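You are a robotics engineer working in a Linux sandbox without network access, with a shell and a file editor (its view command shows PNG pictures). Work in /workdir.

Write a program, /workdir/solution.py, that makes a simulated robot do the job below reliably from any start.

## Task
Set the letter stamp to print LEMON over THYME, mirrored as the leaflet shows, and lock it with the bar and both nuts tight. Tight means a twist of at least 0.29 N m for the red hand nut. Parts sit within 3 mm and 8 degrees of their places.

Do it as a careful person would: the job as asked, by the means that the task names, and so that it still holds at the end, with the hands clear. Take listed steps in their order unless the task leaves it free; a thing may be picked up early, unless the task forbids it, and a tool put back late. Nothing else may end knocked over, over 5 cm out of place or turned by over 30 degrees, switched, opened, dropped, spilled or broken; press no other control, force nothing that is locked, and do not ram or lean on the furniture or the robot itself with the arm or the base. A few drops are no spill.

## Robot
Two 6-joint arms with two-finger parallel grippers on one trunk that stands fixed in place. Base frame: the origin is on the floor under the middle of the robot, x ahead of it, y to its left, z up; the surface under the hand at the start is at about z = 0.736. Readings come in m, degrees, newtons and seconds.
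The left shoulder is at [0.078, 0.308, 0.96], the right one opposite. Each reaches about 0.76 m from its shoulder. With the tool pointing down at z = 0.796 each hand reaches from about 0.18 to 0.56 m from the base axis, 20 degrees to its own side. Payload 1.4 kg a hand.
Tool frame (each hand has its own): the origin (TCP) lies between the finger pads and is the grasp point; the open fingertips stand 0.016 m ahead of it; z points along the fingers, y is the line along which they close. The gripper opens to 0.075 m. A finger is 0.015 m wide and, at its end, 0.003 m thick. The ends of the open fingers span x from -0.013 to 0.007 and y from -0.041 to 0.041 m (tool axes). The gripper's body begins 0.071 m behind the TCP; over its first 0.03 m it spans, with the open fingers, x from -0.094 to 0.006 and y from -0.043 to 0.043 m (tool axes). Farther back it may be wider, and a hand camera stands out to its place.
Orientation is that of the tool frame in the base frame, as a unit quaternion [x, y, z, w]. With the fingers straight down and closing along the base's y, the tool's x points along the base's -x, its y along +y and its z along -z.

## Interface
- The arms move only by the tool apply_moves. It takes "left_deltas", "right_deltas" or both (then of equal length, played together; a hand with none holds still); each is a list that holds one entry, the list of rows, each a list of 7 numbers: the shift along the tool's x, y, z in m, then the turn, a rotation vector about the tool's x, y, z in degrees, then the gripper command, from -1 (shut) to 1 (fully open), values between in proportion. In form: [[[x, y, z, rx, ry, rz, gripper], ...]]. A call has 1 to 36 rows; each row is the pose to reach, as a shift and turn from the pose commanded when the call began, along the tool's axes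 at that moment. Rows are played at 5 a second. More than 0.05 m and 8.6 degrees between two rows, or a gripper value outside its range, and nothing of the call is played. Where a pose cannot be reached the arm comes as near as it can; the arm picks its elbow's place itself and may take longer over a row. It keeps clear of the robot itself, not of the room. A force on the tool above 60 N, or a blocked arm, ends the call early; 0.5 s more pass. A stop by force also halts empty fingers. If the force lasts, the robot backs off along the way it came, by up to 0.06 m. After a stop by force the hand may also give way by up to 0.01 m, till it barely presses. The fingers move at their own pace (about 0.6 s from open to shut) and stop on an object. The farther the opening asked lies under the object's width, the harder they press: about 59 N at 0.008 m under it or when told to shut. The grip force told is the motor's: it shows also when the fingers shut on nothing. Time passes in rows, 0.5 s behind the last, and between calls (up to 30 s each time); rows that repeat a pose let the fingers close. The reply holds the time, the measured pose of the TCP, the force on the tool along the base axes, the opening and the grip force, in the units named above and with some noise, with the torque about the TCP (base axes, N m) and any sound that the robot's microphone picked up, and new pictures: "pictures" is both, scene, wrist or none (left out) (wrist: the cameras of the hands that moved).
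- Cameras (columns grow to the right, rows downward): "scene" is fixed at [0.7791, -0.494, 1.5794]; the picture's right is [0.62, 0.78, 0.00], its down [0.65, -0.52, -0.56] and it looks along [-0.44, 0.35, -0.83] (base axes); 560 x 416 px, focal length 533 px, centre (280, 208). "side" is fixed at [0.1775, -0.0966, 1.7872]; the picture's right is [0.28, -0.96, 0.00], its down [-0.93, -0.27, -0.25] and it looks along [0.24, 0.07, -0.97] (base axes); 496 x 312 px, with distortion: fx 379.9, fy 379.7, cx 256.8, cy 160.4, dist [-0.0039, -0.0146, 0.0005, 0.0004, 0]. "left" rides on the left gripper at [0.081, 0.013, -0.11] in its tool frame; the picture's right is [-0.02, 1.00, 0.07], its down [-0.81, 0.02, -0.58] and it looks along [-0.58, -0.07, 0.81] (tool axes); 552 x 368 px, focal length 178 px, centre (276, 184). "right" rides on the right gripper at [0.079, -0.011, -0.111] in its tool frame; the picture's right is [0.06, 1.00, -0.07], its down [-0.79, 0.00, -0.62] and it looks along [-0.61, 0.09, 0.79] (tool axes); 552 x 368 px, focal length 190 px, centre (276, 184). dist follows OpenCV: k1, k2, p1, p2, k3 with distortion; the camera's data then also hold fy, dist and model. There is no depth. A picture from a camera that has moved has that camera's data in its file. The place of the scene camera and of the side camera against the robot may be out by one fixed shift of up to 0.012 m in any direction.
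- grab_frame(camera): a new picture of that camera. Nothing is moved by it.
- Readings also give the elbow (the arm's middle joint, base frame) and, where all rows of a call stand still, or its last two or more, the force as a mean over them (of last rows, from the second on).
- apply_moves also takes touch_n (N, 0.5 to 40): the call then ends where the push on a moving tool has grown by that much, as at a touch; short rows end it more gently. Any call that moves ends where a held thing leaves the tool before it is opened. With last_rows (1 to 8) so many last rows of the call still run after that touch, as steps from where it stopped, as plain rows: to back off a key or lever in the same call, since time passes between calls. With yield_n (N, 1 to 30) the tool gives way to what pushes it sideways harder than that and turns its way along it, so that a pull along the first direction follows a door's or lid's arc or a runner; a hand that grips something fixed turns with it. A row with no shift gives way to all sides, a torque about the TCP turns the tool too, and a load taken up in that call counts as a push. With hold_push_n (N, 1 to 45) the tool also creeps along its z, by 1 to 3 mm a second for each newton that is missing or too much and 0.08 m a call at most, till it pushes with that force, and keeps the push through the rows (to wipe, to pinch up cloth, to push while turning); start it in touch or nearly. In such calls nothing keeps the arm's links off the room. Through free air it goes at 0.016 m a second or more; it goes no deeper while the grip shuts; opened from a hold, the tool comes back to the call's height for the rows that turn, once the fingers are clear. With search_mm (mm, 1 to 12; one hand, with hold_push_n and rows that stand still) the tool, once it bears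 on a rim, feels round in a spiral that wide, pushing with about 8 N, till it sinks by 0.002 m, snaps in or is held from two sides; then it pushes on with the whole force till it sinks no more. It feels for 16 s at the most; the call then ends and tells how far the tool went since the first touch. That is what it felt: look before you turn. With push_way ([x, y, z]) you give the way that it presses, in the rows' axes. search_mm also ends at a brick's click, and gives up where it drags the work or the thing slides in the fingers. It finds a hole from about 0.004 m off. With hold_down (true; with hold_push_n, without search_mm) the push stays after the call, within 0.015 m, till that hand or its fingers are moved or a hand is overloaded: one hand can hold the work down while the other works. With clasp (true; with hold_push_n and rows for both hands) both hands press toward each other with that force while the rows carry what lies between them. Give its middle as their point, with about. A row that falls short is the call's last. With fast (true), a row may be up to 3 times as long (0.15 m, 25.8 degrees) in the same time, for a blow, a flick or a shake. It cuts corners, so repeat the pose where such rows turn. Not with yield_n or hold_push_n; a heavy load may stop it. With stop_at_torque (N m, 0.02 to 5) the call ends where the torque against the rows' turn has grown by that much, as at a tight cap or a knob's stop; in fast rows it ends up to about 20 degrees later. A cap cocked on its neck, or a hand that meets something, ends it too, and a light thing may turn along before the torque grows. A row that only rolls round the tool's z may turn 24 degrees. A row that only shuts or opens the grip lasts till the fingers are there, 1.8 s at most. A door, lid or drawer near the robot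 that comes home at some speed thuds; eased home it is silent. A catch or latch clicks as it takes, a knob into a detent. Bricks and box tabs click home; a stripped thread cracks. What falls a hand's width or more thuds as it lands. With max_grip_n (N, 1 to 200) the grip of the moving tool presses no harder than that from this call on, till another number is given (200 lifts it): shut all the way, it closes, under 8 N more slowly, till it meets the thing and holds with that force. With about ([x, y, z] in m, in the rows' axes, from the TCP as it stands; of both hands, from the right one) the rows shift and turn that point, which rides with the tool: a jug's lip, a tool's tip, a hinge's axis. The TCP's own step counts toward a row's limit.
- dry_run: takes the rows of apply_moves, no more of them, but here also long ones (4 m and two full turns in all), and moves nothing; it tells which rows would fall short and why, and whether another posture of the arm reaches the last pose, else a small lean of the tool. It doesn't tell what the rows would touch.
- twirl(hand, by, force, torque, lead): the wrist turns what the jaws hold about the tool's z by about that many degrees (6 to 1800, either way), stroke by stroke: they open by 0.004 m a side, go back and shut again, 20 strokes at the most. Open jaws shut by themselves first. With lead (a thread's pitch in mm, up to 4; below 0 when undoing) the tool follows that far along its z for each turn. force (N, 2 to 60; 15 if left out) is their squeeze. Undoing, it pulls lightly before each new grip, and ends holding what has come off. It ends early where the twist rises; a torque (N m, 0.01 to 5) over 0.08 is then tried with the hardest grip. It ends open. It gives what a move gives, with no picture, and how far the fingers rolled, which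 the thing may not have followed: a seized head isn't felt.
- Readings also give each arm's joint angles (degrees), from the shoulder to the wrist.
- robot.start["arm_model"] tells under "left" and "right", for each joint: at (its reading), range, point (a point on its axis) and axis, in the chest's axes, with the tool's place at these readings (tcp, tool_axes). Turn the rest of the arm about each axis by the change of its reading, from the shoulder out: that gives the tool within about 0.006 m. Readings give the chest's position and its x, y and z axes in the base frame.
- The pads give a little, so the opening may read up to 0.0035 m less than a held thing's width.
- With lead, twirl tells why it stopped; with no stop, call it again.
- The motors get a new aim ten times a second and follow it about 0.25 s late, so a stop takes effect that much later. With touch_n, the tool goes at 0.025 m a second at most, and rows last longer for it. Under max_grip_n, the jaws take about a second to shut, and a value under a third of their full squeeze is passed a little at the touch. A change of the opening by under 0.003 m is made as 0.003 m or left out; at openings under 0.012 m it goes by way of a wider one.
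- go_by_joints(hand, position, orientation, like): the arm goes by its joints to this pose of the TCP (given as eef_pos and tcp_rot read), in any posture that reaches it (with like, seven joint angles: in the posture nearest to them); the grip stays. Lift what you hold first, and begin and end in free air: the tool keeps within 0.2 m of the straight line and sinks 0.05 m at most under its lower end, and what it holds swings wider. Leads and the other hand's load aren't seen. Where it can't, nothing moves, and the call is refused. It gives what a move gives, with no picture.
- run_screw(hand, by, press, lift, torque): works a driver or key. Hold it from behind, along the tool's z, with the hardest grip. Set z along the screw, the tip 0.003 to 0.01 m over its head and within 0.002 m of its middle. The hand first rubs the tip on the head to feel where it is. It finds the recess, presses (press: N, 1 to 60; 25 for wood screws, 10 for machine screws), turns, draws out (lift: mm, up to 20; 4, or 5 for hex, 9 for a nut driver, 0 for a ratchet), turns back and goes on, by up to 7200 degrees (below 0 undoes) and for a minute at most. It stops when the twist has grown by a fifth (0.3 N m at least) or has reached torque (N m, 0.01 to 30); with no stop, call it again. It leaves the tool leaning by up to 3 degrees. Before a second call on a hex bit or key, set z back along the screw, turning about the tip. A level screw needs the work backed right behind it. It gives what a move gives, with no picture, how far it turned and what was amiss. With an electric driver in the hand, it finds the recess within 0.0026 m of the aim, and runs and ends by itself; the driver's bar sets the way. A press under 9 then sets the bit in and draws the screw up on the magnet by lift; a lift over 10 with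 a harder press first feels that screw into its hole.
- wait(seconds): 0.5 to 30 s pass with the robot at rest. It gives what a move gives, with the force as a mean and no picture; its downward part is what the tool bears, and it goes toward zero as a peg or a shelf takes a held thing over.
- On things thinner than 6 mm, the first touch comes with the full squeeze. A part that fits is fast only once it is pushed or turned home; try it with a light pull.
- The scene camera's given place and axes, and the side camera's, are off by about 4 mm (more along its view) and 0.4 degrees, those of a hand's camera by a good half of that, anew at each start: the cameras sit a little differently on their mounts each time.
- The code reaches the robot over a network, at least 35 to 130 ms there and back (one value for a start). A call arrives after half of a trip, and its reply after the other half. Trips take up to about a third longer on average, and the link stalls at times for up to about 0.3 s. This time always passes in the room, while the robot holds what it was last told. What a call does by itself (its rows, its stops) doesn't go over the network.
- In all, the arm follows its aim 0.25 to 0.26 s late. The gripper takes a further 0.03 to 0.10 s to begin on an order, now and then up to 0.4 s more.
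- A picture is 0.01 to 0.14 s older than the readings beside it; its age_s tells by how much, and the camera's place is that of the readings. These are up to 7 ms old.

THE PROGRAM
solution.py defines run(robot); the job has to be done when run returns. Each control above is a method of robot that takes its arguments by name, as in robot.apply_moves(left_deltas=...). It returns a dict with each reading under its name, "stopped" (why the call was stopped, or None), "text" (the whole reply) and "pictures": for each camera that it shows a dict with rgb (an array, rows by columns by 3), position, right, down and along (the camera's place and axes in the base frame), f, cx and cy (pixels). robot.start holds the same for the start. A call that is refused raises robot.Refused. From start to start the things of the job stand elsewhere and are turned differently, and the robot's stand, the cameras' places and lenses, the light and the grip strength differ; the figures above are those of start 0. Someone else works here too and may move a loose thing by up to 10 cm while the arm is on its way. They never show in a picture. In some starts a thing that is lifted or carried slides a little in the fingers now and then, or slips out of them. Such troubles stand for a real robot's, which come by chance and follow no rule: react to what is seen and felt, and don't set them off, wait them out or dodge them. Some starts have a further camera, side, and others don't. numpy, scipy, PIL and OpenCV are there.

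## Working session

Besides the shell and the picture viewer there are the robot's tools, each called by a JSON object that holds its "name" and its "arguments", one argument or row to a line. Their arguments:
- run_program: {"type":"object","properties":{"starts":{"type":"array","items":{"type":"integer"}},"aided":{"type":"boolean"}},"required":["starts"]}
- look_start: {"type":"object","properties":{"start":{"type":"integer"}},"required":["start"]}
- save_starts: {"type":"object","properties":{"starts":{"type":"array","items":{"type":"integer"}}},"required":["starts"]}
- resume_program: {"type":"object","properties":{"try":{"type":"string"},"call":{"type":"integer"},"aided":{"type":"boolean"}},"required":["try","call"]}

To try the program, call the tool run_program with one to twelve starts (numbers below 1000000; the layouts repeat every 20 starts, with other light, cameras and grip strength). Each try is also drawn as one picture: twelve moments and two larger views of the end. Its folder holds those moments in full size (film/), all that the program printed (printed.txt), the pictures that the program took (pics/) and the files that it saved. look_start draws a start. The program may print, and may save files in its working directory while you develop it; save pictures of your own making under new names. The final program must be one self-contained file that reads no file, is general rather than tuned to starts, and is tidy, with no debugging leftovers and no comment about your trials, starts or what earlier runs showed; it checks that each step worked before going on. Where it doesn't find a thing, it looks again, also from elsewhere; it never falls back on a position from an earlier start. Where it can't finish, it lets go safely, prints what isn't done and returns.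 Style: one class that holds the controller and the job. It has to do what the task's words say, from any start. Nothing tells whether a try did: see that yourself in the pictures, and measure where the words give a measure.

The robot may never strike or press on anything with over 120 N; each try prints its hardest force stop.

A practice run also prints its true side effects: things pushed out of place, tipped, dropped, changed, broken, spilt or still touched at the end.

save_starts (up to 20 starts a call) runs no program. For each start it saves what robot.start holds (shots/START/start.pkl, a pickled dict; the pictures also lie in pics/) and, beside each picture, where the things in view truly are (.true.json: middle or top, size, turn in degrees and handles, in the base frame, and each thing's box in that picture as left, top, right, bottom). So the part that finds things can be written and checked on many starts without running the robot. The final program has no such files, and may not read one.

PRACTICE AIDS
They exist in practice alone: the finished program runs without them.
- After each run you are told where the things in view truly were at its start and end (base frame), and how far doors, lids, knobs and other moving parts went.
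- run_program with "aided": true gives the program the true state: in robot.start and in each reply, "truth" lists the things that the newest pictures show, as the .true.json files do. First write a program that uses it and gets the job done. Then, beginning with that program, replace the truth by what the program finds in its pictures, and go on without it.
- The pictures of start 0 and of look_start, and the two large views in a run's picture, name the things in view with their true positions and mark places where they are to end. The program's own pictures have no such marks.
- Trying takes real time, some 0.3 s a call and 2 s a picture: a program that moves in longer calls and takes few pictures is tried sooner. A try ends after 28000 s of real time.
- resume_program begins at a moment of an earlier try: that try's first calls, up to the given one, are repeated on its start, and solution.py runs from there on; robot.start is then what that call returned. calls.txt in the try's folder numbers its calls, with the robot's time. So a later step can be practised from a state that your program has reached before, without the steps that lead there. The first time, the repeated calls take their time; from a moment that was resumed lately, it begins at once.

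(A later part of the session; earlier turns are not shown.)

```bash
cd /workdir && cat src/p5_job.py src/p6_look.py
```

```text
# ---------------------------------------------------------------- the controller and the job

OPEN, SHUT = 0.075, 0.0
FINGER_ROOM = 0.016
ROUGH_TABLE_HEIGHT = 0.736
TRAVEL_HEIGHT = 0.072
TRUNK_FRONT = 0.15
GROUND_CELL = 0.004
RELAY_COST = 4.0
PARK = {hand: shift(0.28, ARM_BASE[hand][1], 0.94) @ DOWN for hand in HANDS}


class StampSetter:
    """A step that meets a setback raises InterruptedError and is begun again; RuntimeError gives the job up."""

    def __init__(self, robot):
        self.robot, self.reply = robot, robot.start
        self.table, self.scale = ROUGH_TABLE_HEIGHT, 1.0
        self.things, self.fitted, self.arms = [], (), {}
        self.stamp = self.berth = self.ground = self.limits = None
        for hand in HANDS:
            mount = inv(self.read_pose(hand)) @ camera_pose(robot.grab_frame(camera=hand)["pictures"][hand])
            self.arms[hand] = SimpleNamespace(aim=self.read_pose(hand), opening=OPEN, given_mount=mount, parked=False,
                                              errors=np.zeros(len(ERROR_SPREAD)), load=None)

    # ------------------------------------------------------------ readings

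    def read_pose(self, hand):
        pose = shift(*self.reply[hand + "_eef_pos"])
        pose[:3, :3] = Rotation.from_quat(self.reply[hand + "_tcp_rot"]).as_matrix()
        return pose

    def true_pose(self, hand, joints):
        return forward(hand, joints + joint_error(self.arms[hand].errors, joints))

    def tool(self, hand):
        return self.true_pose(hand, inverse(hand, self.read_pose(hand)))

    def joints_for(self, hand, poses):
        joints, errors = inverse(hand, poses), self.arms[hand].errors
        return joints - joint_error(errors, joints - joint_error(errors, joints))

    def mount(self, hand):
        arm = self.arms[hand]
        return arm.given_mount @ from_vector(arm.errors[10:] * VECTOR_UNIT)

    def size_of(self, name):
        return np.multiply(SIZE[kind_of(name)], self.scale * MM)

    def corners_of(self, name, margin=0.0):
        length, width, height = self.size_of(name)
        return np.array([(*p, z) for p in rectangle(length + 2 * margin, width + 2 * margin) for z in (-margin, height + margin)])

    def seat_pose(self, seat, stamp=None):
        return (self.stamp.pose if stamp is None else stamp) @ shift(*np.multiply(seat[1:], self.scale * MM))

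    def look(self, hand):
        """A picture from a hand's camera, without the fingers and the gripper's body."""
        tool, opening = self.tool(hand), self.reply[hand + "_opening"]
        view = make_view(self.robot.grab_frame(camera=hand)["pictures"][hand], tool @ self.mount(hand))
        body = list(product((-0.09, 0.014), (-0.048, 0.048), (-0.066, -0.16)))
        for corners in (finger_corners(-1, opening), finger_corners(1, opening), body):
            hide(view, apply(tool, corners))
        view.hand, view.joints = hand, inverse(hand, self.read_pose(hand))
        return view

    # ------------------------------------------------------------ moving

    def play(self, hand, joints, **options):
        """Runs through rows of joint angles; False if one of the stops in `options` ended them early."""
        arm = self.arms[hand]
        poses = forward(hand, np.clip(joints, JOINT_LOW - 4, JOINT_HIGH + 4))
        for first in range(0, len(poses), 36):
            part = poses[first:first + 36]
            rows = [[*row, 2 * arm.opening / OPEN - 1] for row in to_vector(inv(arm.aim) @ part).tolist()]
            self.reply = self.robot.apply_moves(**{hand + "_deltas": [rows]}, fast=True, **options)
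            ended = self.reply["stopped"] or "out of reach" in self.reply["text"]
            arm.aim, arm.parked = self.read_pose(hand) if ended else part[-1], False
            if arm.load and self.reply[hand + "_opening"] < 0.4 * arm.load.width:
                raise InterruptedError("the load slipped out")
            if ended and not options:
                raise InterruptedError(self.reply["stopped"] or "out of reach")
            if ended:
                return False
        return True

    def set_fingers(self, hand, opening):
        """Opens or shuts the fingers, with the arm's aim eased to where the arm is."""
        arm, joints = self.arms[hand], inverse(hand, self.read_pose(hand))
        if norm((arm.aim - self.read_pose(hand))[:3, 3]) > 0.002 and opening > arm.opening:
            self.play(hand, [joints])
        arm.opening = opening
        self.play(hand, [joints, joints])

    def follow(self, hand, poses, **options):
        """Moves the tool through poses; each joint's aim leads by as much as its friction holds it back."""
        joints = self.joints_for(hand, np.concatenate([[self.tool(hand)], poses]))
        return self.play(hand, joints[1:] + JOINT_FRICTION * np.clip(np.diff(joints, axis=0) / 0.002, -1, 1), **options)

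    def glide(self, hand, *goals, speed=0.06):
        """Moves the tool along straight lines."""
        lines = []
        for begin, end in zip((self.tool(hand), *goals), goals):
            way = norm(to_vector(inv(begin) @ end) * [1, 1, 1, MM, MM, MM])
            lines.append(between(begin, end, ease(round(2.5 + 5 * way / speed))[1:]))
        self.follow(hand, np.concatenate(lines))

    def settle(self, hand, goal, tolerance=0.001):
        """Brings the tool to a pose in free air as closely as the joints allow."""
        for _ in range(3):
            q0 = inverse(hand, self.read_pose(hand))  #dev
            self.glide(hand, goal)
            note("  settle", (goal - self.tool(hand))[:3, 3] * 1000, "dq", self.joints_for(hand, goal) - q0, "res", self.joints_for(hand, goal) - inverse(hand, self.read_pose(hand)))
            if norm((goal - self.tool(hand))[:3, 3]) < tolerance:
                break

    def riding_points(self, hand):
        """Outermost points of a hand and of its load, in the tool's frame."""
        arm = self.arms[hand]
        parts = [HAND_OUTLINE, finger_corners(-1, arm.opening), finger_corners(1, arm.opening)]
        if arm.load:
            parts.append(apply(arm.load.held, self.corners_of(arm.load.name)))
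        return np.concatenate(parts)

    def raised(self, hand, pose):
        """The pose above this one from which a hand may travel; where reach is short, it lies nearer to the shoulder."""
        rise = max(0.0, self.table + TRAVEL_HEIGHT - lowest(pose, self.riding_points(hand)))
        inward = (ARM_BASE[hand] - pose[:3, 3])[:2]
        poses = shift(*np.outer(inward / norm(inward), np.arange(0, 0.1, 0.004)), rise) @ pose
        return poses[within_limits(self.joints_for(hand, poses)).argmax()]

    def rise(self, hand):
        tool = self.tool(hand)
        above = self.raised(hand, tool)
        if norm((above - tool)[:2, 3]) > 0.005 and above[2, 3] - tool[2, 3] > 0.03:
            self.glide(hand, shift(z=0.03) @ tool, above, speed=0.1)
        elif above[2, 3] - tool[2, 3] > 0.005:
            self.glide(hand, above, speed=0.1)

    def travel(self, hand, goal):
        """Goes by the joints to a pose in free air, sinking no lower than the straight line would."""
        if goal is not PARK[hand]:
            self.park(HANDS[hand == "left"])
        self.rise(hand)
        begin, end = inverse(hand, self.arms[hand].aim), self.joints_for(hand, goal)
        for count in range(2, 80):
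            share = ease(count)
            poses = self.true_pose(hand, begin + share[:, None] * (end - begin))
            low = lowest(poses, self.riding_points(hand))
            poses[:, 2, 3] += np.maximum(low[0] + share * (low[-1] - low[0]) - low, 0)
            steps = to_vector(inv(poses[:-1]) @ poses[1:])
            if max(norm(steps[:, :3], axis=1).max() / 0.05, norm(steps[:, 3:], axis=1).max() / 21) < min(count / 7, 1)**2:
                break
        self.play(hand, self.joints_for(hand, np.concatenate([poses[1:], poses[-1:]])))

    def move_over(self, hand, pose):
        self.travel(hand, self.raised(hand, pose))

    def park(self, hand):
        if not self.arms[hand].parked:
            self.travel(hand, PARK[hand])
            self.arms[hand].parked = True

    def in_bounds(self, hand, poses):
        """Whether the hand keeps off the trunk, the other hand, the table and whatever stands round the things."""
        x, y, z = np.moveaxis(carry_points(poses, HAND_OUTLINE), -1, 0)
        far, right, left = self.limits
        return ((x > TRUNK_FRONT) & (x < far + 0.3 * (z - self.table)) & (y > right) & (y < left)
                & (y * np.sign(ARM_BASE[hand][1]) > -0.22) & (z > self.table)).all(-1)

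    def view_from_above(self, hands, spot, distance, floor, roll=None):
        """A picture of a spot by the hand that is best placed, with no part of it under `floor`; None if out of reach."""
        tilts, rolls, ahead, aside = grid(range(-20, 61, 10), range(-100, 101, 20), (5, 15, 25), range(-45, 46, 15))
        choices = []
        for hand in hands:
            poses = turn(2, heading(spot - ARM_BASE[hand])) @ turn(1, -tilts) @ turn(2, rolls) @ DOWN
            rays = (poses @ turn(1, -ahead) @ turn(0, aside))[:, :3, 2]
            poses[:, :3, 3] = spot - poses[:, :3, :3] @ self.mount(hand)[:3, 3]
            away = (self.table + floor - lowest(poses, self.riding_points(hand))) / np.maximum(-rays[:, 2], 1e-3)
            away = np.maximum(away, distance)
            poses[:, :3, 3] -= rays * away[:, None]
            change = rolls - (-inverse(hand, self.arms[hand].aim)[5] if roll is None else roll)
            cost = (5 * away + 5 * (1 + rays[:, 2]) + abs(change) / 120 + (aside / 60)**2 + ((ahead - 15) / 25)**2
                    + 0.2 * strain(self.joints_for(hand, poses)) + np.where(self.in_bounds(hand, poses), 0, np.inf))
            choices.append((cost.min(), hand, poses[cost.argmin()]))
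        cost, hand, pose = min(choices)
        if np.isinf(cost):
            return None
        self.rise(hand)
        self.arms[hand].opening = SHUT if self.arms[hand].load else OPEN
        self.travel(hand, pose)
        return self.look(hand)

    # ------------------------------------------------------------ the look round

    def spot_stamp(self):
        """Rough pose of the stamp: the one on which the cameras agree best."""
        shape, found = shape_of("stamp", self.scale, self.fitted), []
        for camera in self.robot.start["pictures"]:
            if camera in HANDS:
                view = self.look(camera)
            else:
                picture = self.robot.grab_frame(camera=camera)["pictures"][camera]
                view = make_view(picture, camera_pose(picture))
            poses = shift(0.5, 0, self.table) @ turn(2, np.arange(-180, 0, 10))
            for likeness, guess in seek(view, shape, poses, self.table + PLATE * MM, 0.36, 0.003, 3):
                match = fit(view, shape, guess, [15, 15, 15, 3, 3, 10])
                found.append((likeness * (0.3 + match.score) * match.seen, guess))
        support = [sum(score for score, other in found if norm(other[:3, 3] - pose[:3, 3]) < 0.04) + own for own, pose in found]
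        note("spot", max(support, default=0))
        return found[np.argmax(support)][1] if max(support, default=0) > 0.7 else None

    def survey(self, x, y):
        """Pictures of the table round a point, from many postures of both arms."""
        views = []
        for hand in HANDS:
            side = np.sign(ARM_BASE[hand][1])
            across = np.linspace(np.clip(y + side * 0.36, -0.48, 0.48), y / 2 + side * 0.04, 4)
            spots = ([(x - 0.14, y, 0) for y in across] + [(x, y, side * roll) for roll in (-80, 0, 80)]
                     + [(x + 0.1, y, side * 70) for y in across[::-1]] + [(x - 0.02, y, side * -60) for y in across[:3]])
            views += [self.view_from_above([hand], np.array([*spot, self.table + PLATE * MM]), 0.19, 0.11, roll)
                      for *spot, roll in spots]
        return [view for view in views if view]

    def place_of(self, sighting):
        """Pose of what a picture showed, by the present knowledge of the arm's errors and the parts' scale."""
        local = sighting.local.copy()
        local[:3, 3] *= self.scale / sighting.scale
        return sighting.view.pose @ local

    def calibrate(self, views, groups):
        """Finds the arms' errors, the table's height and the parts' scale with which the sightings of each thing agree."""
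        sightings = [sighting for group in groups for sighting in group]
        owner = np.repeat(np.arange(len(groups)), [len(group) for group in groups])
        local = np.array([sighting.local for sighting in sightings])
        joints = np.array([sighting.view.joints for sighting in sightings])
        hands = np.array([sighting.view.hand for sighting in sightings])
        scales = np.array([sighting.scale for sighting in sightings])
        noise = np.diag(np.square([0.8, 0.8, 0.8, 0.25, 0.25, 0.25]))
        weights = np.array([inv(np.linalg.cholesky(inv(sighting.firmness + 1e-4 * np.eye(6)) + noise)) for sighting in sightings])
        yaws = np.array([heading(self.place_of(sighting)[:, 0]) for sighting in sightings])
        periods = np.array([SYMMETRY.get(sighting.name, 180) for sighting in sightings])
        places = np.array([[*self.place_of(group[0])[:2, 3] / MM, 0, heading(self.place_of(group[0])[:, 0])] for group in groups])
        flips = np.round((yaws - places[owner, 3]) / periods) * periods
        lifts = np.array([0.3 if group[0].name == "stamp" else 2.0 for group in groups])

        def adopt(values):
            for hand, errors in zip(HANDS, values[2:34].reshape(2, -1)):
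                self.arms[hand].errors = errors * ERROR_SPREAD
            self.table, self.scale = ROUGH_TABLE_HEIGHT + 0.007 * values[0], 1 + 0.05 * values[1]
            return values[34:].reshape(-1, 4)

        def residuals(values, tolerance):
            x, y, lift, yaw = adopt(values)[owner].T
            seen = local.copy()
            seen[:, :3, 3] *= (self.scale / scales)[:, None]
            for hand in HANDS:
                seen[hands == hand] = self.true_pose(hand, joints[hands == hand]) @ self.mount(hand) @ seen[hands == hand]
            error = to_vector(shift(-x * MM, -y * MM, -self.table - lift * MM) @ seen @ turn(2, -yaw - flips)) / VECTOR_UNIT
            error = np.einsum("nij,nj->ni", weights, error)
            error /= (1 + (error**2).sum(1, keepdims=True) / tolerance**2)**0.42
            return np.concatenate([error.ravel(), values[:34], values[36::4] / lifts])

        values = np.concatenate([[(self.table - ROUGH_TABLE_HEIGHT) / 0.007, (self.scale - 1) / 0.05],
                                 *(self.arms[hand].errors / ERROR_SPREAD for hand in HANDS), places.ravel()])
        for tolerance in (10, 3):
            values = least_squares(residuals, values, args=(tolerance,), max_nfev=20, ftol=1e-4).x
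        adopt(values)
        note("calib", len(sightings), self.table * 1000, self.scale * 100)
        for view in views:
            view.pose = self.true_pose(view.hand, view.joints) @ self.mount(view.hand)

    def sight_stamp(self, view, poses, rises, reach):
        """The stamp in a picture, sought round the given poses and at several heights."""
        shape = shape_of("stamp", self.scale, self.fitted)
        found = [item for rise in rises
                 for item in seek(view, shape, shift(z=rise) @ poses, poses[0, 2, 3] + rise + PLATE * MM, reach, 0.003)]
        likeness, guess = max(found, key=lambda item: item[0], default=(0, None))
        if likeness < 0.45:
            return []
        sighting = match_part(view, "stamp", self.scale, guess, [15, 15, 15, 4, 4, 10], (2, 1), self.fitted)
        return [sighting] if sighting.quality > 0.6 else []

    def group(self, sightings, tolerance, label=str):
        """Sightings that show one and the same thing, the clearest first."""
        groups = []
        for sighting in sorted(sightings, key=lambda sighting: -sighting.quality):
            gaps = [norm((self.place_of(sighting) - self.place_of(group[0]))[:2, 3])
                    if label(group[0].name) == label(sighting.name) else np.inf for group in groups]
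            if min(gaps, default=np.inf) < tolerance:
                groups[np.argmin(gaps)].append(sighting)
            else:
                groups.append([sighting])
        return groups

    def sight_all(self, views, kinds):
        return [sighting for view, kind in product(views, kinds)
                for sighting in sight(view, kind, np.array([*view.pose[:2, 3], self.table]), 0.24, self.scale)]

    def middle_of(self, thing):
        return apply(thing.pose, [0, 0, self.size_of(thing.name)[2] / 2])

    def enlist(self, views, sightings):
        """Adds the things that the sightings show, and as unread blocks of no trust whatever else stands out."""
        clutter, places = mosaic(views, np.array([*self.middle, self.table + 0.008]), GROUND_CELL, standing_out)
        clutter, found = blur(clutter, 1.5), []
        for group in self.group(sightings, 0.008, kind_of):
            weights = np.array([(item.quality - 0.5) * (0.25 / norm(item.local[:3, 3]))**4 for item in group])
            votes = [weights[[other.name == item.name for other in group]].sum() for item in group]
            best = group[np.argmax(votes + 0.01 * weights)]
            if max(votes) > 0.6 or self.ground_at(clutter, self.place_of(best)[:3, 3]) > 0.2:
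                found.append(SimpleNamespace(name=best.name, pose=self.place_of(best), trust=max(votes), checked=False))
        found.sort(key=lambda thing: (thing.name != "stamp", -thing.trust))
        found += [SimpleNamespace(name="?", pose=shift(*places[at][:2], self.table), trust=0.0, checked=False)
                  for at in peaks(clutter, 0.25, 3, 80)]
        for thing in found:
            x, y = thing.pose[:2, 3] - self.middle
            room = self.room_at(thing.pose[:3, 3], trust=-1)
            if room > 0.004 if thing.trust > 0.3 else room > 0.011 and -0.25 < x < 0.18 and abs(y) < 0.45:
                self.things.append(thing)

    def map_ground(self, views):
        """Maps the mats and how far each point of the table lies from an edge of a mat or of the known table."""
        plan, places = mosaic(views, np.array([*self.middle, self.table]), GROUND_CELL,
                              lambda tone: np.dstack([tone[..., 1] - tone[..., 0], np.gradient(tone, axis=1)]))
        x, y = places[..., 0], places[..., 1]
        sure = np.array([self.middle_of(thing) for thing in self.things if thing.trust > 0.3])
        low, high = sure.min(0), np.maximum(sure.max(0), self.middle_of(self.stamp) + 0.09)
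        self.limits[0] = high[0] + 0.025
        mats = np.zeros(x.shape, np.uint8)
        green = (plan[..., 0] > 0.4) & (x > low[0]) & (x < self.limits[0])
        for outline in cv2.findContours(green.astype(np.uint8), cv2.RETR_EXTERNAL, cv2.CHAIN_APPROX_SIMPLE)[0]:
            if cv2.contourArea(outline) * GROUND_CELL**2 > 0.003:
                cv2.fillConvexPoly(mats, np.round(cv2.boxPoints(cv2.minAreaRect(outline))).astype(np.int32), 1)
        edges = []
        for slope in np.arange(-0.2, 0.2, 0.01):
            nearest = (sure[:, 0] - slope * sure[:, 1]).min()
            line = np.round((nearest - x + slope * y) / GROUND_CELL)
            edges += [(norm(plan[line == k, 1:].clip(-0.1, 0.1).sum(0)), slope, nearest - k * GROUND_CELL) for k in range(4, 36)]
        _, slope, front = max(edges)
        note("front edge", slope, front, max(edges)[0], np.median([e[0] for e in edges]))
        known = (x - slope * y > front + 0.008) & (x < high[0]) & (y > low[1] - 0.1) & (y < high[1] + 0.1)
        footing = sum(ndimage.distance_transform_edt(known & (mats == on), GROUND_CELL) for on in (0, 1))
        self.ground = SimpleNamespace(places=places, mats=mats, footing=footing)

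    def ground_at(self, layer, points):
        """Values of a map of the table at the given points."""
        cells = np.round((points[..., :2] - self.middle) / GROUND_CELL * [1, -1]).astype(int) + len(layer) // 2
        return layer[cells[..., 1].clip(0, len(layer) - 1), cells[..., 0].clip(0, len(layer) - 1)]

    def look_round(self):
        """Finds the stamp, then the arms' errors, the loose parts and the free table."""
        for hand in HANDS:
            self.park(hand)
        rough = self.spot_stamp()
        if rough is None:
            raise RuntimeError("the stamp is not in view")
        self.middle = rough[:2, 3]
        self.limits = rough[[0, 1, 1], 3] + [0.11, -0.48, 0.48]
        views = self.survey(*self.middle)
        self.views = views  #dev
        stamps = [sighting for view in views
                  for sighting in self.sight_stamp(view, rough @ turn(2, [-7, 0, 7]), np.arange(-0.03, 0.04, 0.012), 0.09)]
        self.calibrate(views, [max(self.group(stamps, 0.06), key=len)])
        parts = self.sight_all(views, ("block", "nut", "bar"))
        for tolerance in (0.02, 0.01):
            self.calibrate(views, [group for group in self.group(stamps + parts, tolerance) if len(group) > 2])
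        self.enlist(views, max(self.group(stamps, 0.008), key=len) + parts)
        self.stamp = self.things[0]
        self.map_ground(views)
        note("things", *[f"{t.name}:{t.trust:.2f}{versus(self, t)}" for t in self.things if t.trust or "FALSE" not in versus(self, t)], len(self.things))
        note("errors", *[self.arms[h].errors for h in HANDS])
        return True

    # ------------------------------------------------------------ keeping track of things

    def locate_stamp(self, hand):
        """Renews the stamp's pose from a picture; False if the picture doesn't show it."""
        view, load = self.look(hand), self.arms[hand].load
        if load and load is not self.stamp:
            hide(view, apply(self.tool(hand) @ load.held, self.corners_of(load.name, 0.002)))
        found = [match_part(view, "stamp", self.scale, self.stamp.pose, [8, 8, 6, 1.5, 1.5, 4], (2, 1), self.fitted)]
        if found[0].quality < 0.6:
            found += self.sight_stamp(view, self.stamp.pose @ turn(2, np.arange(0, 360, 8)), [0], 0.14)
        best = max(found, key=lambda sighting: sighting.quality)
        note("  stamp", [round(f.quality, 2) for f in found], best.seen, to_vector(inv(self.stamp.pose) @ best.pose) / VECTOR_UNIT)
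        if best.quality > 0.45:
            self.stamp.pose = best.pose if self.fitted else nearest_turn("stamp", best.pose, self.stamp.pose)
        return best.quality > 0.45

    def locate(self, view, thing):
        """Renews a loose thing's name and pose from a close picture; False if the picture doesn't show it."""
        centre, kind = self.middle_of(thing), kind_of(thing.name)
        centre[2] = self.table + self.ground_at(self.ground.mats, centre) * MAT * MM
        for reach in (0.02, 0.13):
            found = [sighting for kind in ((kind, "?") if kind == "block" else (kind,))
                     for sighting in sight(view, kind, centre, reach, self.scale)
                     if self.room_at(self.middle_of(sighting), thing, 0.3) > 0.004]
            note("  locate", thing.name, reach, [(f.name, round(f.quality, 2)) for f in found])
            if found:
                best = max(found, key=lambda sighting: sighting.quality)
                thing.name, thing.pose = best.name, nearest_turn(best.name, best.pose, thing.pose)
                thing.trust, thing.checked = 1.0, True
                note("  at", versus(self, thing))
                return True
        return False

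    def examine(self, thing):
        """Takes a close look at a thing, and strikes it off the list if it isn't there."""
        view = self.view_from_above(HANDS, self.middle_of(thing), 0.15, TRAVEL_HEIGHT)
        if not (view and self.locate(view, thing)):
            self.forget(thing)

    def forget(self, thing):
        self.things = [other for other in self.things if other is not thing]

    def find(self, name):
        """The loose part of that name, or else a block that has yet to be stood up and read."""
        for _ in range(3):
            while True:
                names = [thing.name for thing in self.things if thing.trust > 0.3]
                wanted = [seat[0] for seat in SEATS[len(self.fitted):]]
                if name in names:
                    return max((thing for thing in self.things if thing.name == name), key=lambda thing: thing.trust)
                doubtful = [thing for thing in self.things if kind_of(thing.name) == kind_of(name) and not thing.checked
                            and (thing.trust < 0.6 or names.count(thing.name) > wanted.count(thing.name))]
                if not doubtful:
                    break
                self.examine(max(doubtful, key=lambda thing: (thing.name == name, thing.name in wanted, thing.trust)))
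            if kind_of(name) == "block" and "?" in names:
                return max((thing for thing in self.things if thing.name == "?"), key=lambda thing: thing.trust)
            views = self.survey(*self.middle)
            self.enlist(views, self.sight_all(views, [kind_of(name)]))
        raise RuntimeError(f"no {name} was found")
```

```bash
cd /workdir && cat src/p7_plan.py src/p8_do.py
```

```text
    # ------------------------------------------------------------ planning

    def room_at(self, points, without=None, trust=0.0):
        """Distance from points to the nearest thing; the stamp counts as high as its type."""
        room = np.full(points.shape[:-1], 1.0)
        for thing in self.things:
            if thing is not without and thing.trust > trust:
                size = self.size_of(thing.name) * ([1, 1, 1.8] if thing.name == "stamp" else 1)
                room = np.minimum(room, gap(points, thing.pose, size))
        return room

    def effort(self, hand, poses):
        """Cost of bringing the tool to each pose and of lifting it from there; infinite where it can't be done."""
        cost, steep = np.full(poses.shape[:-2], np.inf), poses[..., 2, 2] < -0.55
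        poses = poses[steep]
        cost[steep] = (strain(self.joints_for(hand, poses)) + 0.3 * strain(self.joints_for(hand, shift(z=0.03) @ poses))
                       + 2 * (1 + poses[:, 2, 2]) + np.where(self.in_bounds(hand, poses), 0, np.inf))
        return cost

    def crowding(self, poses, opening, thing):
        """Cost of how near the open hand comes to other things at each pose."""
        room = self.room_at(carry_points(poses, gripper_points(opening)), thing).min(-1)
        return (np.maximum(0.012 - room, 0) / 0.004)**3

    def fitting_effort(self, hand, seat, stamps):
        """Cost of fitting a part with each grip, for each pose of the stamp; a nut's hand has to turn all the way."""
        grips = grips_of(kind_of(seat[0]), self.scale)
        usable = np.isfinite(grips.fitting)
        poses = self.seat_pose(seat, stamps)[:, None] @ grips.poses[usable]
        if seat[0] == "nut":
            poses[:, 0, :3, :3] = (turn(2, heading((poses[:, 0, :3, 3] - ARM_BASE[hand]).T)) @ DOWN)[:, :3, :3]
        cost = np.tile(grips.fitting, (len(stamps), 1))
        cost[:, usable] += 2 * self.effort(hand, poses)
        return cost

    def stamp_path(self, berth):
        return between(self.stamp.pose, berth, np.linspace(0, 1, 9))

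    def room_by_path(self, points, berth):
        return np.min([gap(points, pose, self.size_of("stamp")) for pose in self.stamp_path(berth)], 0)

    def resting_places(self, thing):
        """Poses in which a part could be put down for a while, and their costs."""
        spots = self.ground.places[::5, ::5][self.ground.footing[::5, ::5] > 0.02]
        spots = spots + np.outer(self.ground_at(self.ground.mats, spots), [0, 0, MAT * MM])
        attitudes = turn(2, np.arange(0, 360, 15))
        if thing.pose[2, 2] < 0.7:
            lying = shift(*-self.middle_of(thing)[:2], -lowest(thing.pose, self.corners_of(thing.name))) @ thing.pose
            attitudes = np.concatenate([attitudes, attitudes @ lying])
        poses = shift(*spots.T)[:, None] @ attitudes
        length = self.size_of(thing.name)[0] / 2 - 0.01
        points = carry_points(poses, np.outer(np.linspace(-length, length, 7) if thing.name == "bar" else [0], [1, 0, 0]))
        room = np.minimum.reduce([self.room_at(points, thing), self.room_by_path(points, self.berth),
                                  self.ground_at(self.ground.footing, points) + 0.012]).min(-1)
        cost = np.where(room > 0.03, (np.maximum(0.055 - room, 0) / 0.02)**2, np.inf)
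        tiles = np.round(spots[:, :2] / 0.06) @ [1, 100]
        order = np.argsort(cost.min(1) + 0.1 * spots[:, 0])
        chosen = order[np.unique(tiles[order], return_index=True)[1]]
        usable = np.isfinite(cost[chosen])
        return poses[chosen][usable], cost[chosen][usable]

    def plan(self, thing, seat, direct=True):
        """The best hand and grip for a part, and where to put it down if it can't go to its seat in that grip."""
        grips = grips_of(kind_of(thing.name), self.scale)
        turns = turn(2, np.arange(0, 360, SYMMETRY.get(thing.name, 360)))
        opening = grips.widths.max() + FINGER_ROOM

        def efforts(poses):
            return np.concatenate([self.effort(hand, poses[..., None, :, :] @ grips.poses) + grips.carrying for hand in HANDS], -1)

        slacks = np.array([0, -10, 10, -20, 20] if thing.name != "bar" and thing.pose[2, 2] > 0.7 else [0])
        starts = (thing.pose @ turns[:, None] @ turn(2, slacks)).reshape(-1, 4, 4)
        takes = efforts(starts) + np.tile(slacks / 7, len(turns))[:, None]**2
        which, ways = np.nonzero(np.isfinite(takes))
        takes[which, ways] += self.crowding(starts[which] @ grips.poses[ways % len(grips.poses)], opening, thing)
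        fits = np.concatenate([self.fitting_effort(hand, seat, self.berth[None])[0] for hand in HANDS])
        take = takes.min(0)
        choices = [((take + fits).min() if direct else np.inf, (take + fits).argmin(), None)]
        if choices[0][0] > take.min() + fits.min() + RELAY_COST:
            spots, spot_costs = self.resting_places(thing)
            rests = efforts(spots) + spot_costs[:, None]
            retakes = np.min([rests] + [efforts(spots @ other) + spot_costs[:, None] for other in turns[1:]], 0)
            onward = fits
            for _ in range(3):
                relays = RELAY_COST + rests + np.minimum((retakes + onward).min(1, keepdims=True), 50)
                onward = np.minimum(fits, relays.min(0, initial=np.inf))
            total = take + relays
            which, ways = np.unravel_index(np.argsort(total, axis=None)[:300], total.shape)
            costs = total[which, ways] + self.crowding(spots[which] @ grips.poses[ways % len(grips.poses)], opening, thing)
            choices += zip(costs, ways, spots[which])
        cost, way, spot = min(choices, key=lambda choice: choice[0])
        if np.isinf(cost):
            raise RuntimeError(f"the {thing.name} is out of reach")
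        hand, k = divmod(way, len(grips.poses))
        same, slack = divmod(takes[:, way].argmin(), len(slacks))
        thing.pose = thing.pose @ turns[same]
        note("plan", thing.name, HANDS[hand], "cost", cost, "take", take[way], "grip", k, "slack", slacks[slack], "tilt", np.degrees(np.arccos(-(thing.pose @ grips.poses[k])[2, 2].clip(-1, 1))), "direct" if spot is None else spot[:2, 3])
        return SimpleNamespace(hand=HANDS[hand], grip=grips.poses[k], slack=slacks[slack], width=grips.widths[k], spot=spot)

    def workload(self, stamps):
        """Cost of the rest of the job for each pose of the stamp; a part on the far side has to be handed over."""
        cost = np.zeros(len(stamps))
        for seat in SEATS[len(self.fitted):]:
            places = [thing.pose[:3, 3] for thing in self.things if thing.name == seat[0]] or [self.stamp.pose[:3, 3]]
            cost += np.min([self.fitting_effort(hand, seat, stamps).min(1)
                            + 0.5 * RELAY_COST * np.mean(norm((places - ARM_BASE[hand])[:, :2], axis=1) > 0.55) for hand in HANDS], 0)
        return cost

    def in_the_way(self, berth):
        return [thing for thing in self.things if thing is not self.stamp and thing.trust and self.room_by_path(
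            apply(thing.pose, box_points(*self.corners_of(thing.name)[[4, 1]], 0.03)), berth).min() < 0.012]

    def choose_berth(self):
        """The best place for the stamp, and the hand and grip that carry it there."""
        grips = grips_of("stamp", self.scale)
        length, width, _ = self.size_of("stamp")
        spots = self.ground.places[::4, ::4][(self.ground.footing * (1 - self.ground.mats))[::4, ::4] > width / 2]
        berths = (shift(*spots.T)[:, None] @ turn(2, np.arange(0, 360, 10))).reshape(-1, 4, 4)
        rim = carry_points(berths, box_points((-length / 2, -width / 2, 0), (length / 2, width / 2, 0), 0.02))
        footing = self.ground_at(self.ground.footing * (1 - self.ground.mats), rim).min(1)
        berths, footing = berths[footing > 0.006], footing[footing > 0.006]
        work = self.workload(berths) + (np.maximum(0.025 - footing, 0) / 0.008)**2
        best = np.argsort(work)[:400]
        best = best[np.isfinite(work[best])]
        choices = []
        for _ in range(1 if self.fitted else 2):
            self.stamp.pose = self.stamp.pose @ turn(2, 0 if self.fitted else 180)
            start = self.stamp.pose
            choices.append((self.workload(start[None])[0] - RELAY_COST, start, start, None, 0))
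            clearing = np.array([0.7 * RELAY_COST * len(self.in_the_way(berth)) for berth in berths[best]])
            way = norm(to_vector(inv(start) @ berths[best]) * [8, 8, 8, 0, 0, 0.02], axis=1)
            for hand in HANDS:
                take = (self.effort(hand, start @ grips.poses) + grips.carrying
                        + self.crowding(start @ grips.poses, 0.025, self.stamp))
                cost = (work[best] + clearing + way)[:, None] + take + self.effort(hand, berths[best][:, None] @ grips.poses)
                if cost.size:
                    which, k = np.unravel_index(cost.argmin(), cost.shape)
                    choices.append((cost.min(), start, berths[best][which], hand, k))
        cost, self.stamp.pose, self.berth, hand, k = min(choices, key=lambda choice: choice[0])
        note("berth", cost, "work", self.workload(self.berth[None]), self.berth[:2, 3], heading(self.berth[:, 0]), "from", self.stamp.pose[:2, 3], heading(self.stamp.pose[:, 0]), hand, k, [t.name for t in self.in_the_way(self.berth)])
        if np.isinf(cost):
            raise RuntimeError("the stamp can't be brought within reach")
        return SimpleNamespace(hand=hand, grip=grips.poses[k], slack=0, width=grips.widths[k], spot=self.berth)

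    # ------------------------------------------------------------ picking up and putting down

    def touch_down(self, hand, pose, reach=0.005):
        """Lowers the tool past the pose at which it should touch; gives how far above that pose it came to rest."""
        for depth in (reach, 2 * reach, 3 * reach):
            self.glide(hand, shift(z=-depth) @ pose, speed=0.025)
            height = (self.tool(hand) - pose)[2, 3]
            note("  touch", height * 1000, self.reply[hand + "_ft_force"])
            if height > 0.002 - depth:
                break
        return height

    def check_load(self, hand):
        """Finds in a picture how the load sits between the fingers."""
        view, load = self.look(hand), self.arms[hand].load
        view.pose = self.mount(hand)
        matches = []
        for swing in (0, -14, 14, -28, 28):
            guess = shift(z=PAD) @ turn(1, swing) @ shift(z=-PAD) @ load.held
            matches.append(match_part(view, load.name, self.scale, guess, [3, 2, 2.5, 0.5, 5, 1], (2, 1)))
            if matches[-1].score > 0.6:
                break
        best = max(matches, key=lambda match: match.score)
        note("  load", [round(m.score, 2) for m in matches], to_vector(shift(z=-PAD) @ best.pose @ inv(load.held) @ shift(z=PAD)) / VECTOR_UNIT)
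        snap(best, "load")  #dev
        if best.score > 0.3:
            load.held = best.pose

    def pick(self, thing, plan):
        hand, arm, planned = plan.hand, self.arms[plan.hand], SimpleNamespace(**vars(thing))
        grip = turn(2, plan.slack) @ plan.grip
        low = lowest(thing.pose @ grip, finger_corners(1, 0)) - lowest(thing.pose, self.corners_of(thing.name))
        self.rise(hand)
        arm.opening = OPEN
        self.move_over(hand, thing.pose @ grip)
        for height in (0.025, 0.007 - low if low < 0.008 else 0):
            if thing is self.stamp:
                self.require_stamp(hand)
            elif not self.locate(self.look(hand), thing):
                self.examine(thing)
                raise InterruptedError("a part was not in its place")
            moved = to_vector(inv(planned.pose) @ thing.pose)
            if thing.name != planned.name or norm(moved[:3]) > 0.015 or norm(moved[3:]) > 15:
                raise InterruptedError("a part was not as expected")
            arm.opening = plan.width + FINGER_ROOM
            goal = shift(z=height) @ thing.pose @ grip
            self.settle(hand, goal, 0.0015 + height / 5)
        if low < 0.008:
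            goal = shift(z=self.touch_down(hand, shift(z=-0.007) @ goal) - 0.007) @ goal
            self.glide(hand, shift(z=0.0035 if thing.name == "nut" else 0.0015) @ goal)
        self.set_fingers(hand, SHUT)
        thing.held, thing.width = inv(self.tool(hand)) @ thing.pose @ turn(2, plan.slack), plan.width
        thing.held[1, 3] = inv(plan.grip)[1, 3]
        note("  grip", self.reply[hand + "_opening"] * 1000, plan.width * 1000, self.reply[hand + "_grasp_force"])
        if not -0.004 < self.reply[hand + "_opening"] - plan.width < 0.0025:
            self.set_fingers(hand, plan.width + FINGER_ROOM)
            raise InterruptedError("the grip missed")
        arm.load = thing
        if thing is not self.stamp:
            self.rise(hand)
            self.check_load(hand)

    def release(self, hand, room=FINGER_ROOM):
        arm = self.arms[hand]
        load, arm.load = arm.load, None
        load.pose = self.tool(hand) @ load.held
        self.set_fingers(hand, load.width + room)
        self.rise(hand)
        self.set_fingers(hand, OPEN)

    def set_down(self, hand, spot):
        load = self.arms[hand].load
        self.move_over(hand, spot @ inv(load.held))
        self.check_load(hand)
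        self.settle(hand, shift(z=0.007) @ spot @ inv(load.held), 0.003)
        self.touch_down(hand, spot @ inv(load.held))
        self.release(hand)
        if not self.locate(self.look(hand), load):
            self.examine(load)

    def require_stamp(self, hand):
        """Makes sure that the stamp is still about where it was."""
        before = self.stamp.pose
        if not self.locate_stamp(hand):
            view = self.view_from_above([hand], before[:3, 3], 0.28, TRAVEL_HEIGHT)
            if not (view and self.locate_stamp(hand)):
                raise RuntimeError("the stamp is not in view")
        elif norm((self.stamp.pose - before)[:3, 3]) < 0.015:
            return
        raise InterruptedError("the stamp was not in its place")

    def arrange_stamp(self):
        """One step toward a stamp within good reach: clears a part away or carries the stamp; True once it is there."""
        plan = self.choose_berth()
        if plan.hand is None:
            return True
        for thing in self.in_the_way(plan.spot)[:1]:
            relay = self.plan(thing, next(seat for seat in SEATS if kind_of(seat[0]) == kind_of(thing.name)), direct=False)
            self.pick(thing, relay)
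            self.set_down(relay.hand, relay.spot)
            return False
        self.pick(self.stamp, plan)
        path = self.stamp_path(plan.spot) @ inv(self.stamp.held)
        self.glide(plan.hand, *shift(z=0.018) @ path[::4], speed=0.05)
        self.touch_down(plan.hand, path[-1])
        self.release(plan.hand)
        self.require_stamp(plan.hand)
        return self.workload(self.stamp.pose[None])[0] < self.workload(plan.spot[None])[0] + 3 * RELAY_COST

    # ------------------------------------------------------------ fitting the parts

    def line_up(self, hand, seat, offsets):
        """Brings the load through poses above its seat, with a new look at the stamp from each."""
        load = self.arms[hand].load
        for offset in offsets:
            self.require_stamp(hand)
            self.settle(hand, self.seat_pose(seat) @ offset @ inv(load.held), 0.001 if offset is offsets[-1] else 0.004)

    def load_offset(self, hand, seat):
        """Shift and turn of the load from its seat."""
        return to_vector(inv(self.seat_pose(seat)) @ self.tool(hand) @ self.arms[hand].load.held)

    def insert_block(self, hand, seat, side):
        """Dips one corner of the tilted block into the pocket, pushes it into the pocket's corner and rights it there."""
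        length, width, _ = self.size_of("?")
        corner = np.array([-length / 2, side * width / 2, 0])

        def tilted(across, along, height, share=1.0):
            place = corner + np.multiply([across, -side * along, POCKET_DEPTH * self.scale + height], MM)
            return shift(*place) @ turn(0, -side * 8 * share) @ turn(1, -12 * share) @ shift(*-corner)

        self.line_up(hand, seat, [tilted(-3, 2.5, 28), tilted(0, 2.5, 12), tilted(1.7, 2.5, 4)])
        pocket, grip = self.seat_pose(seat), inv(self.arms[hand].load.held)
        for steps in ([(1.7, 2.5, -4)], [(-5, -5, -5)], [(-5, -5, -7, 0.0), (0, 0, -12, 0.0)]):
            self.glide(hand, *(pocket @ tilted(*step) @ grip for step in steps), speed=0.02)
            note("  insert", self.load_offset(hand, seat) / VECTOR_UNIT, self.reply[hand + "_ft_force"])
        return self.load_offset(hand, seat)[2] < 0.0035

    def wiggle_down(self, hand, seat, top, depth):
        """Presses the load lightly on what lies `top` above its seat and circles ever wider, until it is lower than `depth`."""
        place, grip = self.seat_pose(seat), inv(self.arms[hand].load.held)
        place = place @ turn(2, self.load_offset(hand, seat)[5] if seat[0] == "nut" else 0)
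        self.glide(hand, place @ shift(z=top - 0.004) @ grip, speed=0.02)
        for radius in np.repeat([0, 0.002, 0.003, 0.0045], 2):
            offset = self.load_offset(hand, seat)
            note("  wiggle", radius * 1000, offset / VECTOR_UNIT, self.reply[hand + "_ft_force"])
            if offset[2] < depth:
                return True
            angles = np.linspace(0, 2 * np.pi, 11)
            poses = place @ shift(radius * np.cos(angles), radius * np.sin(angles), offset[2] - 0.003) @ grip
            self.follow(hand, poses if radius else poses[:3])
        return False

    def lay_bar(self, hand, seat):
        top = (STEM - POCKET_DEPTH) * self.scale * MM
        self.line_up(hand, seat, [shift(z=top + 0.012), shift(z=top + 0.005)])
        if not self.wiggle_down(hand, seat, top, (STUD - 5) * self.scale * MM):
            return False
        return self.touch_down(hand, self.seat_pose(seat) @ inv(self.arms[hand].load.held)) < 0.004

    def fit_part(self, seat):
        """One step toward a fitted part: brings it nearer or fits it; True once it is in its seat."""
        self.berth = self.stamp.pose
        thing = self.find(seat[0])
        plan = self.plan(thing, seat, direct=thing.name == seat[0])
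        self.pick(thing, plan)
        hand = plan.hand
        if plan.spot is not None:
            self.set_down(hand, plan.spot)
            return False
        for side in np.sign(seat[2]) * np.array([1, -1, 1, -1]):
            self.move_over(hand, self.seat_pose(seat) @ inv(thing.held))
            self.check_load(hand)
            if self.lay_bar(hand, seat) if seat[0] == "bar" else self.insert_block(hand, seat, side):
                break
        else:
            raise InterruptedError("a part did not go in")
        self.release(hand, 0.007)
        self.forget(thing)
        self.fitted += (seat,)
        self.require_stamp(hand)
        note("FITTED", seat, seated(self, seat))
        return True

    # ------------------------------------------------------------ the job

    def recover(self):
        """Frees both hands after a setback."""
        for hand, arm in self.arms.items():
            if arm.load and self.reply[hand + "_opening"] < 0.4 * arm.load.width:
                raise RuntimeError("dropped")
            elif arm.load:
                raise RuntimeError("held")
            self.rise(hand)

    def persist(self, step, *arguments, tries=8):
        for _ in range(tries):
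            try:
                keep(self)  #dev
                if step(*arguments):
                    return
            except InterruptedError as setback:
                note("SETBACK", setback)
                self.recover()
        raise RuntimeError("too many setbacks")

    def work(self):
        if not restore(self):  #dev
            self.persist(self.look_round)
        if not self.fitted:  #dev
            self.persist(self.arrange_stamp, tries=16)
        for seat in SEATS[len(self.fitted):11]:
            self.persist(self.fit_part, seat)
        keep(self)  #dev


def run(robot):
    StampSetter(robot).work()
```

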